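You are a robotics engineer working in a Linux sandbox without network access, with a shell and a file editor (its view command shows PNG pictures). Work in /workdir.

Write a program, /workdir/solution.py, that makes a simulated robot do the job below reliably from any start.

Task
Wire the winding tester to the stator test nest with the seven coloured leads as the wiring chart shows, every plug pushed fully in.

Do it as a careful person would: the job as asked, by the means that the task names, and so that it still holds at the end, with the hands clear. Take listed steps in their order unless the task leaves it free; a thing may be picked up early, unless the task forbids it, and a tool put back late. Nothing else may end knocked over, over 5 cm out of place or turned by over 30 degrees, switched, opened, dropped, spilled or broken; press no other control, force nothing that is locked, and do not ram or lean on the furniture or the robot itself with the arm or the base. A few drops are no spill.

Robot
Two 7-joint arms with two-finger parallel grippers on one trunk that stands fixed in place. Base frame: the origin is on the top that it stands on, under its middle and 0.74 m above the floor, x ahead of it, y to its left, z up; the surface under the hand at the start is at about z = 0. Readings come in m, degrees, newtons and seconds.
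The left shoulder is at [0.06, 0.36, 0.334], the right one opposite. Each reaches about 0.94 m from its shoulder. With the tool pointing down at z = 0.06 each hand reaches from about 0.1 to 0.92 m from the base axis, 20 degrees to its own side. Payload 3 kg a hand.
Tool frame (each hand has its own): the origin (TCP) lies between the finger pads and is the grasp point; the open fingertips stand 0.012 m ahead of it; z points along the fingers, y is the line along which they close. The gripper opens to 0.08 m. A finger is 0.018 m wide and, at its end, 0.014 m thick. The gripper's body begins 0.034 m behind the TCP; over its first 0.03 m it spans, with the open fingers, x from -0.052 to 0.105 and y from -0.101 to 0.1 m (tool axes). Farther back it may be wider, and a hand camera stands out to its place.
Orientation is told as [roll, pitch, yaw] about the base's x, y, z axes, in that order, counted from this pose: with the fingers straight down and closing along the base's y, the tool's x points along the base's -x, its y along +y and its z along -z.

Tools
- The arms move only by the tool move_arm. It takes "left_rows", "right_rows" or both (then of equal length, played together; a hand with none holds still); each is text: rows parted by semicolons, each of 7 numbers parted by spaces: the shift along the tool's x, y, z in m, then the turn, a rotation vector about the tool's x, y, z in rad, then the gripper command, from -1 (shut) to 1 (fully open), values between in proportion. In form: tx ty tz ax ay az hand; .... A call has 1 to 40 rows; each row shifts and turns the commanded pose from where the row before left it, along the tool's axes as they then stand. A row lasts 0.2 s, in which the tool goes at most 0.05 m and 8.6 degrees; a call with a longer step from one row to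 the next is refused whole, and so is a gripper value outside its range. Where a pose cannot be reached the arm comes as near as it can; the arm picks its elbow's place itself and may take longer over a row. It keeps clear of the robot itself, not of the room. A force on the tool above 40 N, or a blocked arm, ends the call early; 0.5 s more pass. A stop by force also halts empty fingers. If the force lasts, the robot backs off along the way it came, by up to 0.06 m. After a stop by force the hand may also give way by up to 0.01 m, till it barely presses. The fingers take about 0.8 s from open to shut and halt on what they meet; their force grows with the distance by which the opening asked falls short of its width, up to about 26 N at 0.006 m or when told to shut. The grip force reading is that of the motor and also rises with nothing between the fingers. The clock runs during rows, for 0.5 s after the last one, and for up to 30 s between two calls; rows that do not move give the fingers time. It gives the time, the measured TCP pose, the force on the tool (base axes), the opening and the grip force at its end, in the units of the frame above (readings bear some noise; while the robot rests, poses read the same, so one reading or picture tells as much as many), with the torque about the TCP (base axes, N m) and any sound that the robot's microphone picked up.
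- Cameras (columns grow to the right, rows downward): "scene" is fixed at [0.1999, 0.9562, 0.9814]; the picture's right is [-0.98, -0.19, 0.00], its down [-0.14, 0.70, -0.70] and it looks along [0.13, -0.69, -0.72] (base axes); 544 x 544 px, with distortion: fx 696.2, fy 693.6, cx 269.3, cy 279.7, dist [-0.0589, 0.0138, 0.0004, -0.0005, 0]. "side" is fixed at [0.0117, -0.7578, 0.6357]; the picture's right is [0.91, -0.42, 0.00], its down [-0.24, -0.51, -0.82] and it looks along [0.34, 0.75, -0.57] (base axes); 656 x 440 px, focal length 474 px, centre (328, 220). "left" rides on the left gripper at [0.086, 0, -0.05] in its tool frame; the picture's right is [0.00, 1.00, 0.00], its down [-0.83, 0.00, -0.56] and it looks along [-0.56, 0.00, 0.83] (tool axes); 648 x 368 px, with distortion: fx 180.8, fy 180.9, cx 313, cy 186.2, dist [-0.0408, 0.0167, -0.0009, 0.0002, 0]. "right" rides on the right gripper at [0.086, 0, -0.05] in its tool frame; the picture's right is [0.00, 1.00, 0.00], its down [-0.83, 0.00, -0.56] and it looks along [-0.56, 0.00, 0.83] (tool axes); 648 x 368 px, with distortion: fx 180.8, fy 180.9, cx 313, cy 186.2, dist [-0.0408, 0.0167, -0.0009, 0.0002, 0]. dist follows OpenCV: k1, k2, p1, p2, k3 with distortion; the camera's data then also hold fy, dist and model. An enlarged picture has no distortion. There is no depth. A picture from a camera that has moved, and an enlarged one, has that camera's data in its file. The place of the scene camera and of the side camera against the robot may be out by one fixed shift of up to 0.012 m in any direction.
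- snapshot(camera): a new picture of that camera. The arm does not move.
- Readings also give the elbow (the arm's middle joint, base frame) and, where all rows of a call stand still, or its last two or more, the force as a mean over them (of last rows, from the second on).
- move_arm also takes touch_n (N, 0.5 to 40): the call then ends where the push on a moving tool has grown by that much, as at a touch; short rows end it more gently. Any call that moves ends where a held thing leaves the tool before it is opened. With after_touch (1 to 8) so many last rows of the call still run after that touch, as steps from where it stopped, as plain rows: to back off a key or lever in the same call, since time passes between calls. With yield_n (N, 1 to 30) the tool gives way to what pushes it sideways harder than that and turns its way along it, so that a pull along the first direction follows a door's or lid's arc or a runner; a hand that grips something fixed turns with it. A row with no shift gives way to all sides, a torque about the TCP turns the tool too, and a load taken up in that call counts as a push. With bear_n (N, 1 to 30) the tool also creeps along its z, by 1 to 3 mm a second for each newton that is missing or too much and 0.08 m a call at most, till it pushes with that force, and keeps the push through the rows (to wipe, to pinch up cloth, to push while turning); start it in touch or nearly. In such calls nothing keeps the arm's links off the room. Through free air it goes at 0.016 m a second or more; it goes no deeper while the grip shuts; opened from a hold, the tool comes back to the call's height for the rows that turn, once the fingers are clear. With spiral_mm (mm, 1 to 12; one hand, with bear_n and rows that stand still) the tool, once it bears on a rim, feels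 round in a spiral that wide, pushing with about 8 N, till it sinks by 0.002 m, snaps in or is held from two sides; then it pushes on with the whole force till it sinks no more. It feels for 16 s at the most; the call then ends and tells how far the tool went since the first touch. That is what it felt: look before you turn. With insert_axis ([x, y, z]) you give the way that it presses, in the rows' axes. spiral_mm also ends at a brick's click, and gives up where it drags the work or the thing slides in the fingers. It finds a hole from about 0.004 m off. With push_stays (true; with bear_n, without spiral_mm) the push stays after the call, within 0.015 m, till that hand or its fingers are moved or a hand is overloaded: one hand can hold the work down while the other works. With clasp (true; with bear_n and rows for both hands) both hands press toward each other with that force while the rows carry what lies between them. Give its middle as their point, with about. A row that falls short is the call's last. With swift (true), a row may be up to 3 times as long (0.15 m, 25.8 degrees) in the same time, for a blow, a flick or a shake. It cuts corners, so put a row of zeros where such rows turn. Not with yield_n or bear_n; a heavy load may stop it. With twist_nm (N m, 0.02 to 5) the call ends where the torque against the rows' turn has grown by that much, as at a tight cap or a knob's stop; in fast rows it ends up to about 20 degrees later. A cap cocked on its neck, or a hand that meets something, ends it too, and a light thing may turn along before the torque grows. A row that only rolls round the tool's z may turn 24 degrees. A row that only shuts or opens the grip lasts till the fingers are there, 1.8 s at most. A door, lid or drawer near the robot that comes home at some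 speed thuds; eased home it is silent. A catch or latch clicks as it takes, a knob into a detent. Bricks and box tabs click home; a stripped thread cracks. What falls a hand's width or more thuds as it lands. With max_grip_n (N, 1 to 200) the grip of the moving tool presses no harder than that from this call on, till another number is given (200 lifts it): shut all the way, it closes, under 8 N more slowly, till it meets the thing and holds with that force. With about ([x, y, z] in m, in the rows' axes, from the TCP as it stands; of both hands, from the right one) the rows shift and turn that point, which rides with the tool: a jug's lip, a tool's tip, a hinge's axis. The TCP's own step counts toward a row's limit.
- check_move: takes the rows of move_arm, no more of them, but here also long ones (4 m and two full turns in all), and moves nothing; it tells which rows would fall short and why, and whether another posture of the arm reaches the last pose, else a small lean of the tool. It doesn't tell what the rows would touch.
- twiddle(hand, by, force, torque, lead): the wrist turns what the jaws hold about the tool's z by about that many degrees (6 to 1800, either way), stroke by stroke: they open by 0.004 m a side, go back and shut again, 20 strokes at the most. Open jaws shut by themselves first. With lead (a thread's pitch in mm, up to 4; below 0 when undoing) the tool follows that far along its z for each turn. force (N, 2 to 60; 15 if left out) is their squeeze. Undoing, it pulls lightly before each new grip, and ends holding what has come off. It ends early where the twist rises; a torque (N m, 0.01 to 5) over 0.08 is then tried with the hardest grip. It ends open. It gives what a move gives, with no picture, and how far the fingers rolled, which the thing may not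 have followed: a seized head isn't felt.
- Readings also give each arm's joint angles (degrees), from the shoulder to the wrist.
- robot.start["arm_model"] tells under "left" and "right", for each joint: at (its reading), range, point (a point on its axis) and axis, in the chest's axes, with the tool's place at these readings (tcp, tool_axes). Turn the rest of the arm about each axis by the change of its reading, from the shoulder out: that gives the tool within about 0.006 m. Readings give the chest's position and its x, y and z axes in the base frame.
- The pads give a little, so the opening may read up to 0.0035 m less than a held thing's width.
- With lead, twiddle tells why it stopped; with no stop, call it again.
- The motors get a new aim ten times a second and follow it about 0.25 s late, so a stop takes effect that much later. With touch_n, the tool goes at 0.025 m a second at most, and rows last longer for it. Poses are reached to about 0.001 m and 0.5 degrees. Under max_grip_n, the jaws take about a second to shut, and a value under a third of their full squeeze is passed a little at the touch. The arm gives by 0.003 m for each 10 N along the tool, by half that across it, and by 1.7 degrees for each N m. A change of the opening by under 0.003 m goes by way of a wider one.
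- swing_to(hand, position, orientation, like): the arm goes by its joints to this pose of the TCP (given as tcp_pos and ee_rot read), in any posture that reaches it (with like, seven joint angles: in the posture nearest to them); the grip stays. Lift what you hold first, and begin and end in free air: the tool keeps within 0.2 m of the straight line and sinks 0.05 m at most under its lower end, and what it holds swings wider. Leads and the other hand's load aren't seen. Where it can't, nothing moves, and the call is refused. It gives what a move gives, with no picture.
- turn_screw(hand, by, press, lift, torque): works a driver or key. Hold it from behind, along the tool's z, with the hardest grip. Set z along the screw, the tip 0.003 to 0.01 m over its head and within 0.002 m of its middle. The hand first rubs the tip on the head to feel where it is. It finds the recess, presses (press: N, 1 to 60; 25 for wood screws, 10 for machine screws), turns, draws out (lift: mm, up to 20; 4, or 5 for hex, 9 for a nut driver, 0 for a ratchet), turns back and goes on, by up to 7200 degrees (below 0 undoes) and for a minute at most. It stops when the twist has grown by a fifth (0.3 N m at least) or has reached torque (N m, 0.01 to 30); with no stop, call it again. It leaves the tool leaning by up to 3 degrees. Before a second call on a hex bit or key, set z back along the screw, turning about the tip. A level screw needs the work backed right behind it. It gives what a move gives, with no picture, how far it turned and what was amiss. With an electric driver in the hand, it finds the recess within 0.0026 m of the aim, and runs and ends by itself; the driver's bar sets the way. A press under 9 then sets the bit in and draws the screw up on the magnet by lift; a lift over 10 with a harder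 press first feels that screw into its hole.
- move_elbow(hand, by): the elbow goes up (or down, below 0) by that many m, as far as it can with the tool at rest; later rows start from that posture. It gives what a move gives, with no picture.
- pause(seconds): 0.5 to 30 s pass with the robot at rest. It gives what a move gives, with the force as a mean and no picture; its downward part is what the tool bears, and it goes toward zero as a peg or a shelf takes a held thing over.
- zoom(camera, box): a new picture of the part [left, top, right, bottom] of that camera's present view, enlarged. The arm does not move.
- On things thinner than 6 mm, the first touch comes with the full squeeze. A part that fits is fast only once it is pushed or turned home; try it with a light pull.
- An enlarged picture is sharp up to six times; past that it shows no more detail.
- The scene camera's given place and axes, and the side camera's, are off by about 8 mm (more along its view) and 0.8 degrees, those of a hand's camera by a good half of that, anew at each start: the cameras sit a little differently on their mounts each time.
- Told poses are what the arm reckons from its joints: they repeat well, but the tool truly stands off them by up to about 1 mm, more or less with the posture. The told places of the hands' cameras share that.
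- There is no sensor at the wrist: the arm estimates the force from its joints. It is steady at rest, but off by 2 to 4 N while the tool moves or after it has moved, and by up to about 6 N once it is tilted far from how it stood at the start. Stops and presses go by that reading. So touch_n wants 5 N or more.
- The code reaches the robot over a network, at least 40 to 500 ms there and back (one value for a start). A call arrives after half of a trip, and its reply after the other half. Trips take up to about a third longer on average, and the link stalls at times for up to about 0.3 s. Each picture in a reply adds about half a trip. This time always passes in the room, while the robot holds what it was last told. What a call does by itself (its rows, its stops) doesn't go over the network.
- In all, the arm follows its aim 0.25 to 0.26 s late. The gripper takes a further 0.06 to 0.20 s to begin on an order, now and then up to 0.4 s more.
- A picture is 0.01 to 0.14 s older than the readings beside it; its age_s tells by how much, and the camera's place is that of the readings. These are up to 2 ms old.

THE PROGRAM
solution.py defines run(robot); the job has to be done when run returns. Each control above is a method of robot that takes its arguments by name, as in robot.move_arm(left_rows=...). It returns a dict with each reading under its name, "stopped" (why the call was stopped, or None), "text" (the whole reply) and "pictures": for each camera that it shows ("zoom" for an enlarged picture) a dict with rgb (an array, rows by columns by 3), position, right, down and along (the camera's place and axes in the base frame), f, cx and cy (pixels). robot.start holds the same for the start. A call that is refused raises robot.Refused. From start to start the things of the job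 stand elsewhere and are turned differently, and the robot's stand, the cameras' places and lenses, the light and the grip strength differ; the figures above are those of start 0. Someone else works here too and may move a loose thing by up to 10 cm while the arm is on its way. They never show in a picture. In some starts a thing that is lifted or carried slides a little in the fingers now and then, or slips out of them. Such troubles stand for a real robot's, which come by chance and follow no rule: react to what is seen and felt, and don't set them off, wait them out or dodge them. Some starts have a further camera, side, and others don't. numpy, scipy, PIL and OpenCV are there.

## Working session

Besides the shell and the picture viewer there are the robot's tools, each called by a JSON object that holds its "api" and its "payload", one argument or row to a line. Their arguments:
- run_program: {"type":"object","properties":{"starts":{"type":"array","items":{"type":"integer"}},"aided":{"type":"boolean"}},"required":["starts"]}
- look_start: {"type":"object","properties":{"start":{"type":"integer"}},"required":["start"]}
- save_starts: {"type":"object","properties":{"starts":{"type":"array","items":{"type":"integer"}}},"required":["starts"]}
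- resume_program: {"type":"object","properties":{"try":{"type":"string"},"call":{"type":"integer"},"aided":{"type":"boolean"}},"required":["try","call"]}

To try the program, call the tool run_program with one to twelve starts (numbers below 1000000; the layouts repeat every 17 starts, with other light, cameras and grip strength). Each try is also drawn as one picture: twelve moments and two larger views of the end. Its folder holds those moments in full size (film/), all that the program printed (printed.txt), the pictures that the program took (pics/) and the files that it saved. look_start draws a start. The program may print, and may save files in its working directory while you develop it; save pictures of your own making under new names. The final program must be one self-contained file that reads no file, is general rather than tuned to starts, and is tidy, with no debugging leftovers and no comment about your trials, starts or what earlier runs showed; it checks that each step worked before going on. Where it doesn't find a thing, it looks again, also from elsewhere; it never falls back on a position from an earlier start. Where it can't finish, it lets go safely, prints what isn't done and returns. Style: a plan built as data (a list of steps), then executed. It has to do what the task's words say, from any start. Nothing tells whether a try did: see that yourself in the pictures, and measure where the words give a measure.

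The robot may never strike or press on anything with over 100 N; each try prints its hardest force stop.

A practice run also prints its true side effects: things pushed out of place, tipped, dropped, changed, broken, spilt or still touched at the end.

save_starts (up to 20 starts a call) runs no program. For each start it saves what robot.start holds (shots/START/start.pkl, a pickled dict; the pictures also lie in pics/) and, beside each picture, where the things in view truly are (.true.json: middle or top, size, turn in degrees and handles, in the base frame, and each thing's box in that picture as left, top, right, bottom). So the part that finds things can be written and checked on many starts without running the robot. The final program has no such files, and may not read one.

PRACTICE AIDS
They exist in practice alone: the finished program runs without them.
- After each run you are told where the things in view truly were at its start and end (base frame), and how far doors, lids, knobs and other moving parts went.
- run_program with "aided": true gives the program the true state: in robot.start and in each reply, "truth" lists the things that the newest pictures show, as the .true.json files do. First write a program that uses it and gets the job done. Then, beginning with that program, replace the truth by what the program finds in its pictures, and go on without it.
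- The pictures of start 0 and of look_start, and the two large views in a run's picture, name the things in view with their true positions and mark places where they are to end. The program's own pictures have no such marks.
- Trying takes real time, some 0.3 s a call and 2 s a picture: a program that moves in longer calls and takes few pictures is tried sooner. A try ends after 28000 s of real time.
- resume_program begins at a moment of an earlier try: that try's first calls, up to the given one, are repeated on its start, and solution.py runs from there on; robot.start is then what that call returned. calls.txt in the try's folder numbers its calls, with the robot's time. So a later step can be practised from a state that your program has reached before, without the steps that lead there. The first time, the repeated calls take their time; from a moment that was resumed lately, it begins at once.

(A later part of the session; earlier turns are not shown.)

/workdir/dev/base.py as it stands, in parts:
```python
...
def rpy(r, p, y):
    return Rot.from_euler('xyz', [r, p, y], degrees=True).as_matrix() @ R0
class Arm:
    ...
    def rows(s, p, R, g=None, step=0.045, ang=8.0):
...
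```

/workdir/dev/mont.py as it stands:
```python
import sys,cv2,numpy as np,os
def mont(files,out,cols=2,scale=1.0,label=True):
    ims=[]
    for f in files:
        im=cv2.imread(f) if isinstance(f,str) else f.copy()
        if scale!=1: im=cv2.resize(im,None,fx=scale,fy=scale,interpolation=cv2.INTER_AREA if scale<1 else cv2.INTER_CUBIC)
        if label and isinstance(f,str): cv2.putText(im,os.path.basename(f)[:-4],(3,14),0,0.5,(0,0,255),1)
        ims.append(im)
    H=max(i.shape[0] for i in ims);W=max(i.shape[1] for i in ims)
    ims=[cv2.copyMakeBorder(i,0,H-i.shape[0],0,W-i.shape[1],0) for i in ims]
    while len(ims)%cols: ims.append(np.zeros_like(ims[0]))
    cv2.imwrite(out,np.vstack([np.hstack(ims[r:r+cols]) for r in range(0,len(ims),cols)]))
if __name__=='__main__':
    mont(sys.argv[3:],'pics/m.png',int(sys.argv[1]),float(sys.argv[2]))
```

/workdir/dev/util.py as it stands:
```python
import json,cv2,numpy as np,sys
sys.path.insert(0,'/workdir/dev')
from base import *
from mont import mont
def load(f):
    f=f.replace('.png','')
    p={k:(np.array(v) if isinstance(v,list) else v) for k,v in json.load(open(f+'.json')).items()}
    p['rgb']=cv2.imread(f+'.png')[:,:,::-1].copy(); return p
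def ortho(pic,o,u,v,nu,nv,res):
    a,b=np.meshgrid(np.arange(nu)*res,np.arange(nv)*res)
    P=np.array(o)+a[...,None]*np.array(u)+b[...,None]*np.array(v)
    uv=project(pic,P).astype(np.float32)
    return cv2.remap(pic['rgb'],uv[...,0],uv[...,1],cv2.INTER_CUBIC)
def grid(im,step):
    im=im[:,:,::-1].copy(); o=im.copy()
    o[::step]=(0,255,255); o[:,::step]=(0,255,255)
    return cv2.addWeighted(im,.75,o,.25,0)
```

View /workdir/pics/m.png

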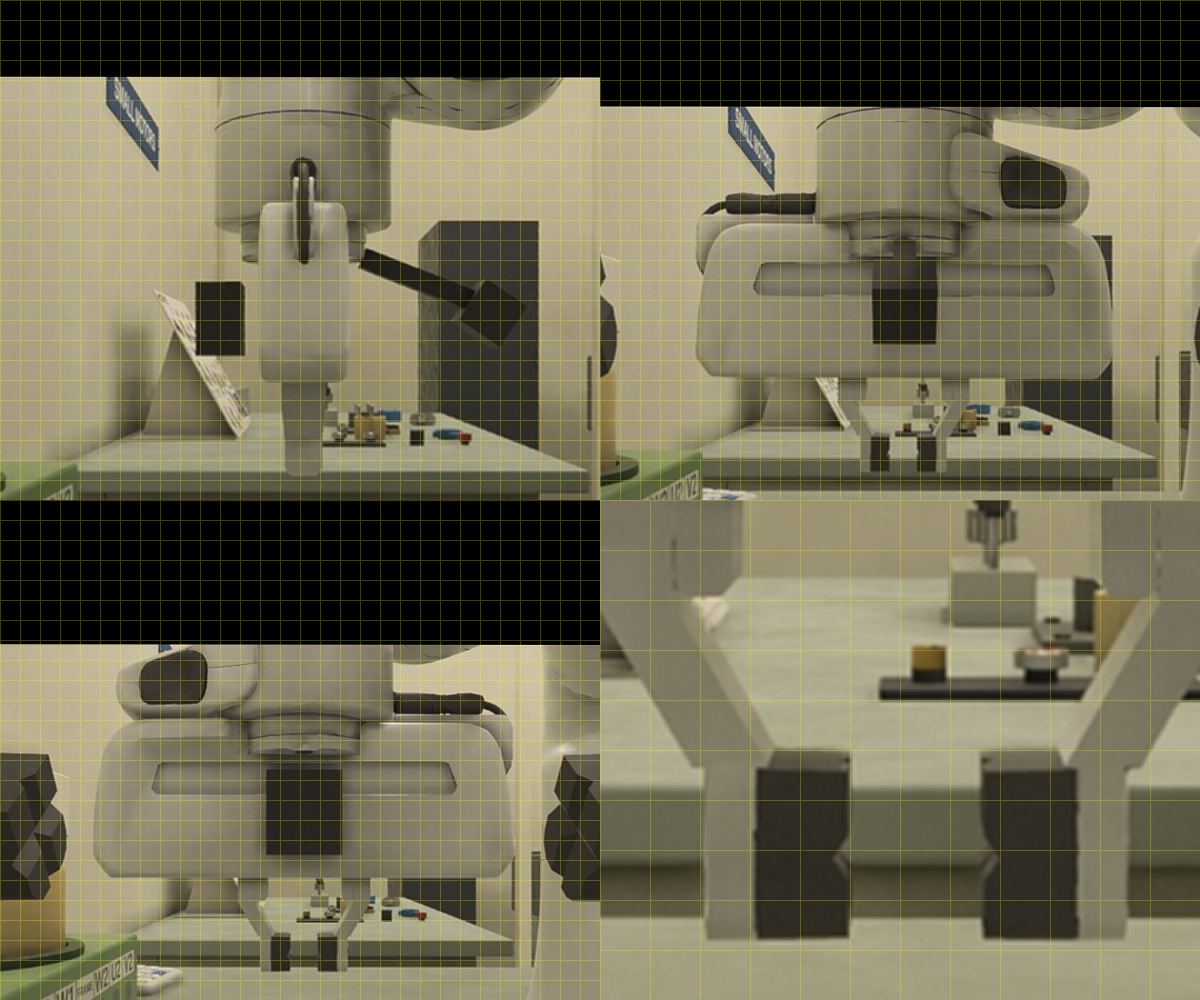

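View /workdir/pics/m2.png

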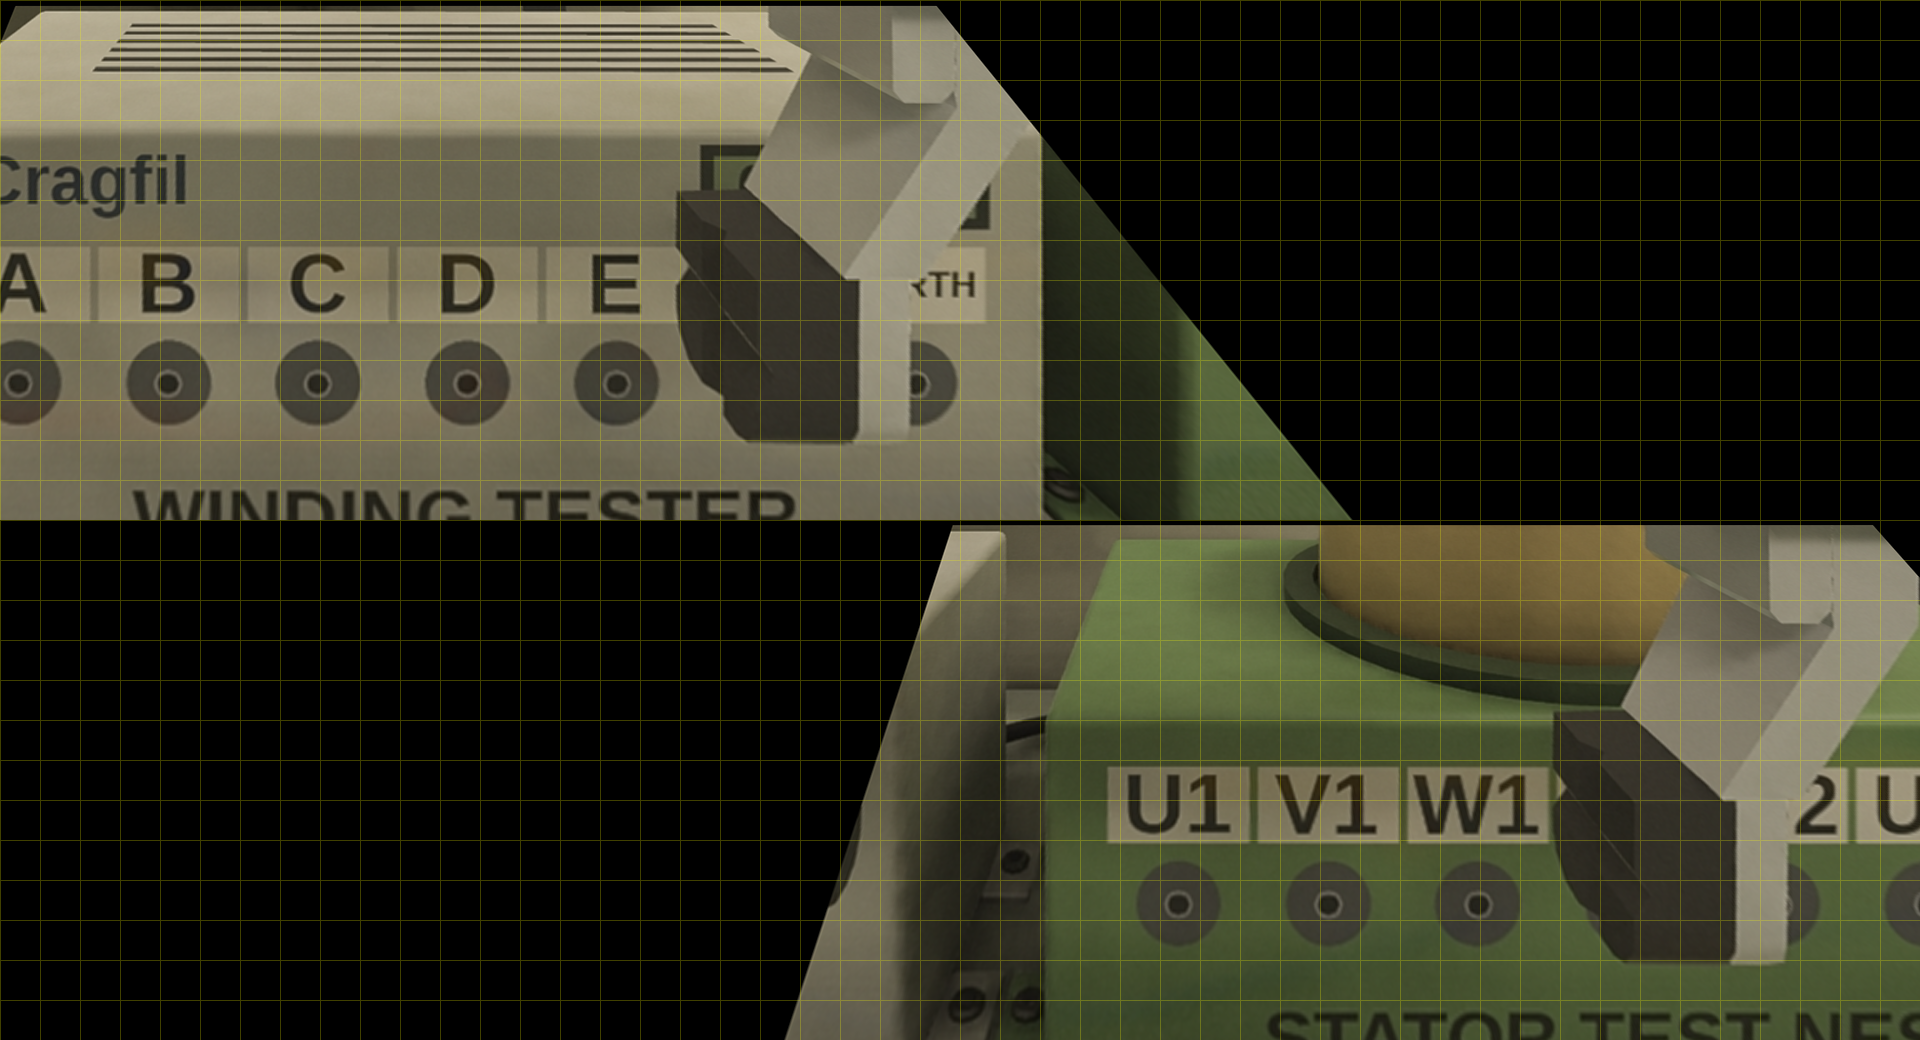

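```bash
cd /workdir; cat > /tmp/a.py <<'EOF'
import sys; sys.path.insert(0,'/workdir/dev')
from util import *
d='runs/003_start0/pics/'
ps=[load(d+n) for n in ['004_zoom','009_zoom','013_zoom','005_zoom','010_zoom','014_zoom']]
for x in np.arange(0.41,0.456,0.002):
    ims=[ortho(p,[x,0.2,0.12],[0,-1,0],[0,0,-1],480,130,0.001).astype(float).mean(2) for p in ps]
    def c(a,b,sl):
        a=a[40:110,sl];b=b[40:110,sl];m=(a>0)&(b>0);return round(np.corrcoef(a[m],b[m])[0,1],2)
    print(round(x,3),c(ims[0],ims[1],slice(40,200)),c(ims[0],ims[2],slice(40,200)),c(ims[4],ims[5],slice(280,440)),c(ims[3],ims[5],slice(280,440)))
EOF
python3 /tmp/a.py
```

```text
0.41 0.27 0.16 0.64 0.85
0.412 0.24 0.1 0.6 0.82
0.414 0.2 0.1 0.58 0.82
0.416 0.19 0.19 0.48 0.77
0.418 0.18 0.25 0.43 0.69
0.42 0.16 0.34 0.43 0.68
0.422 0.14 0.43 0.4 0.67
0.424 0.15 0.35 0.33 0.61
0.426 0.13 0.24 0.35 0.53
0.428 0.17 0.26 0.31 0.5
0.43 0.14 0.23 0.3 0.4
0.432 0.13 0.22 0.3 0.39
0.434 0.18 0.13 0.31 0.42
0.436 0.16 0.13 0.33 0.37
0.438 0.15 0.08 0.3 0.35
0.44 0.15 0.12 0.26 0.39
0.442 0.19 0.18 0.23 0.24
0.444 0.35 0.48 0.3 0.3
0.446 0.34 0.36 0.46 0.52
0.448 0.17 0.28 0.23 0.17
0.45 0.15 0.26 0.15 0.16
0.452 0.14 0.21 0.13 0.29
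0.454 0.12 0.18 0.16 0.17
0.456 0.11 0.13 0.18 0.18
```

```bash
cd /workdir; cat > /tmp/a.py <<'EOF'
import sys; sys.path.insert(0,'/workdir/dev')
from util import *
d='runs/003_start0/pics/'
ims2=[grid(ortho(load(d+n),[0.445,0.2,0.12],[0,-1,0],[0,0,-1],1920,520,0.00025),40) for n in ['009_zoom','014_zoom']]
d='runs/002_start0/pics/'
ims2+=[grid(ortho(load(d+n),[0.445,0.2,0.12],[0,-1,0],[0,0,-1],1920,520,0.00025),40) for n in ['014_right']]
p=load(d+'018_zoom')
ims2+=[grid(ortho(p,[0.205,-0.35,0.0065],[0,1,0],[-1,0,0],1920,520,0.00005),100)]
mont(ims2,'pics/m2.png',1,0.8)
EOF
python3 /tmp/a.py
```

```text
(no output)
```

View /workdir/pics/m2.png

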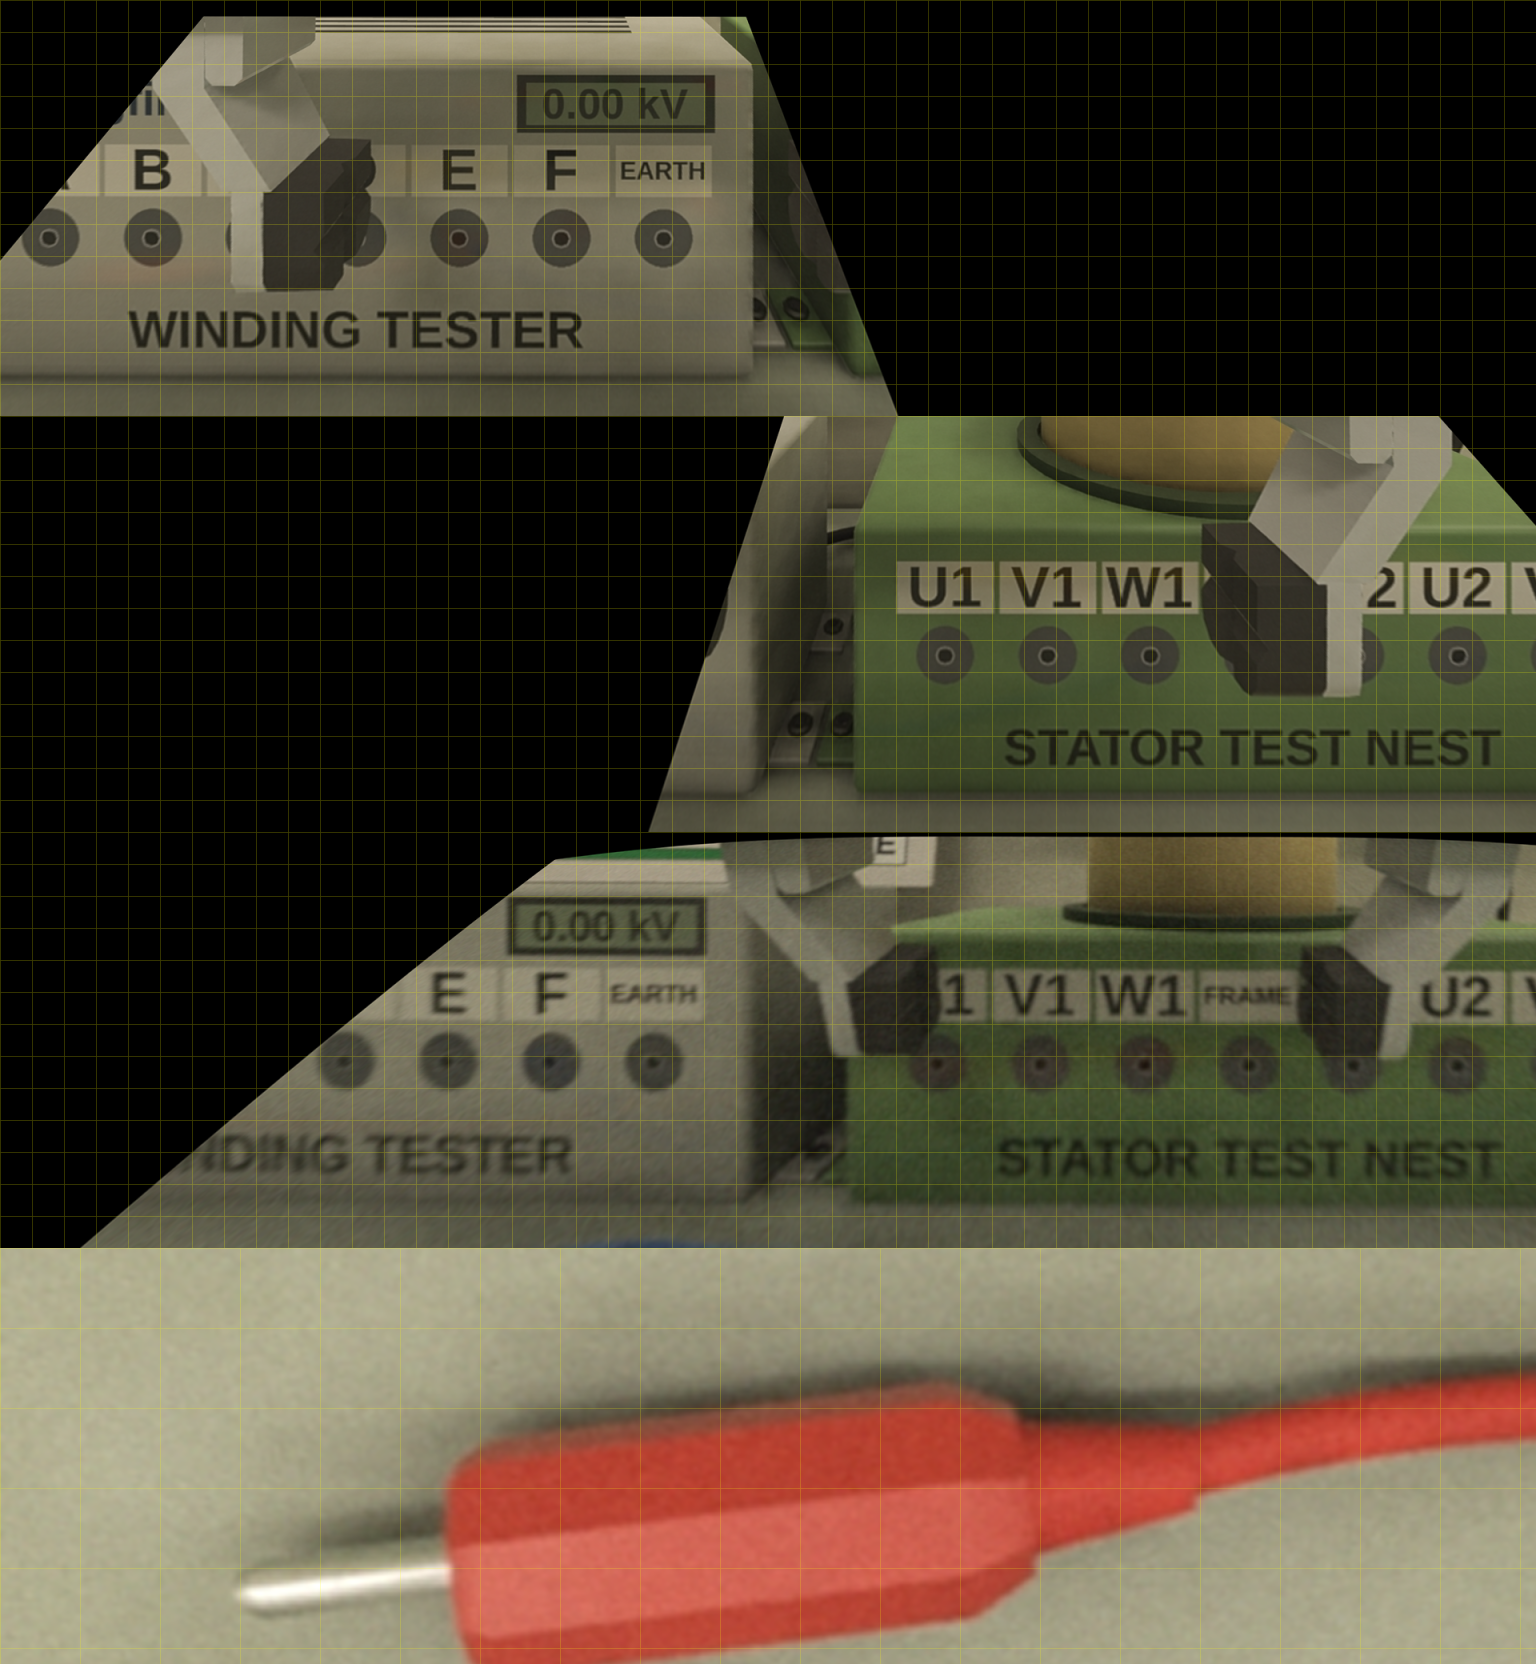

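```bash
cd /workdir; python3 - <<'EOF'
import json,glob,numpy as np
for s in range(17):
    T=json.load(open(f'shots/{s}/pics/000_left.true.json'))['things']
    print(s,[(t['name'][:3],*t['centre']) for t in T if 'plug' in t['name']][:4])
EOF
cat dev/base.py > solution.py; cat >> solution.py <<'EOF'
def quiet(*a, **k): pass
def run(robot):
    import builtins
    L, R = Arm(robot, 'left'), Arm(robot, 'right')
    def both(pl, Rl, pr, Rr):
        a, b = L.rows(pl, Rl), R.rows(pr, Rr)
        z = '0 0 0 0 0 0 1'
        n = max(len(a), len(b)); a += [z] * (n - len(a)); b += [z] * (n - len(b))
        r = robot.move_arm(left_rows=';'.join(a), right_rows=';'.join(b))
        e = max(np.abs(np.array(r['left_tcp_pos']) - pl).max(), np.abs(np.array(r['right_tcp_pos']) - pr).max())
        if e > 0.002 or r['stopped']: print('ERR', pl, pr, r['text'])
    def z(cam, box): robot.zoom(camera=cam, box=box)
    both([0.325, 0.2, 0.31], rpy(0, 20, 0), [0.325, -0.2, 0.31], rpy(0, 20, 0))
    for c in ('left', 'right'): z(c, [110, 20, 515, 250])
    both([0.30, 0.15, 0.18], rpy(0, -15, 0), [0.30, -0.17, 0.18], rpy(0, -15, 0))
    for c in ('left', 'right'): z(c, [150, 100, 474, 284])
    both([0.32, 0.28, 0.13], rpy(0, -15, -40), [0.32, -0.35, 0.13], rpy(0, -15, 40))
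    for c in ('left', 'right'): z(c, [180, 110, 444, 260])
EOF
```

```text
0 [('whi', 0.187, 0.3, 0.006), ('whi', 0.083, -0.23, 0.006), ('red', 0.243, 0.228, 0.006), ('red', 0.19, -0.307, 0.006)]
1 [('whi', 0.192, 0.334, 0.006), ('whi', 0.143, -0.204, 0.006), ('red', 0.254, 0.33, 0.006), ('red', 0.253, -0.21, 0.006)]
2 [('whi', 0.186, 0.207, 0.006), ('whi', 0.211, -0.332, 0.006), ('red', 0.238, 0.228, 0.006), ('red', 0.243, -0.312, 0.006)]
3 [('whi', 0.208, 0.318, 0.006), ('whi', 0.192, -0.222, 0.006), ('red', 0.243, 0.31, 0.006), ('red', 0.231, -0.23, 0.006)]
4 [('whi', 0.168, 0.276, 0.006), ('whi', 0.161, -0.264, 0.006), ('red', 0.255, 0.351, 0.006), ('red', 0.195, -0.185, 0.006)]
5 [('whi', 0.221, -0.016, 0.006), ('whi', 0.18, -0.55, 0.006), ('red', 0.115, 0.203, 0.006), ('red', 0.24, -0.323, 0.006)]
6 [('whi', 0.179, 0.148, 0.006), ('whi', 0.301, -0.378, 0.006), ('red', 0.273, 0.378, 0.006), ('red', 0.212, -0.153, 0.007)]
7 [('whi', 0.207, 0.347, 0.006), ('whi', 0.18, -0.192, 0.006), ('red', 0.225, 0.272, 0.006), ('red', 0.188, -0.266, 0.006)]
8 [('whi', 0.221, 0.164, 0.006), ('whi', 0.217, -0.376, 0.006), ('red', 0.334, 0.371, 0.006), ('red', 0.24, -0.155, 0.006)]
9 [('whi', 0.208, 0.103, 0.006), ('whi', 0.237, -0.436, 0.006), ('red', 0.173, 0.202, 0.006), ('red', 0.239, -0.334, 0.007)]
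10 [('whi', 0.182, 0.425, 0.006), ('whi', 0.213, -0.114, 0.006), ('red', 0.256, 0.4, 0.006), ('red', 0.277, -0.133, 0.006)]
11 [('whi', 0.165, 0.201, 0.006), ('whi', 0.182, -0.337, 0.006), ('red', 0.244, 0.322, 0.006), ('red', 0.174, -0.213, 0.007)]
12 [('whi', 0.196, 0.177, 0.006), ('whi', 0.214, -0.361, 0.006), ('red', 0.23, 0.357, 0.006), ('red', 0.177, -0.179, 0.006)]
13 [('whi', 0.196, 0.421, 0.006), ('whi', 0.171, -0.118, 0.006), ('red', 0.278, 0.499, 0.006), ('red', 0.189, -0.034, 0.006)]
14 [('whi', 0.17, 0.248, 0.006), ('whi', 0.236, -0.288, 0.006), ('red', 0.224, 0.391, 0.006), ('red', 0.147, -0.136, 0.006)]
15 [('whi', 0.186, 0.12, 0.006), ('whi', 0.164, -0.418, 0.006), ('red', 0.226, 0.257, 0.006), ('red', 0.156, -0.278, 0.006)]
16 [('whi', 0.123, 0.23, 0.006), ('whi', 0.168, -0.308, 0.006), ('red', 0.243, 0.173, 0.006), ('red', 0.231, -0.367, 0.006)]
```

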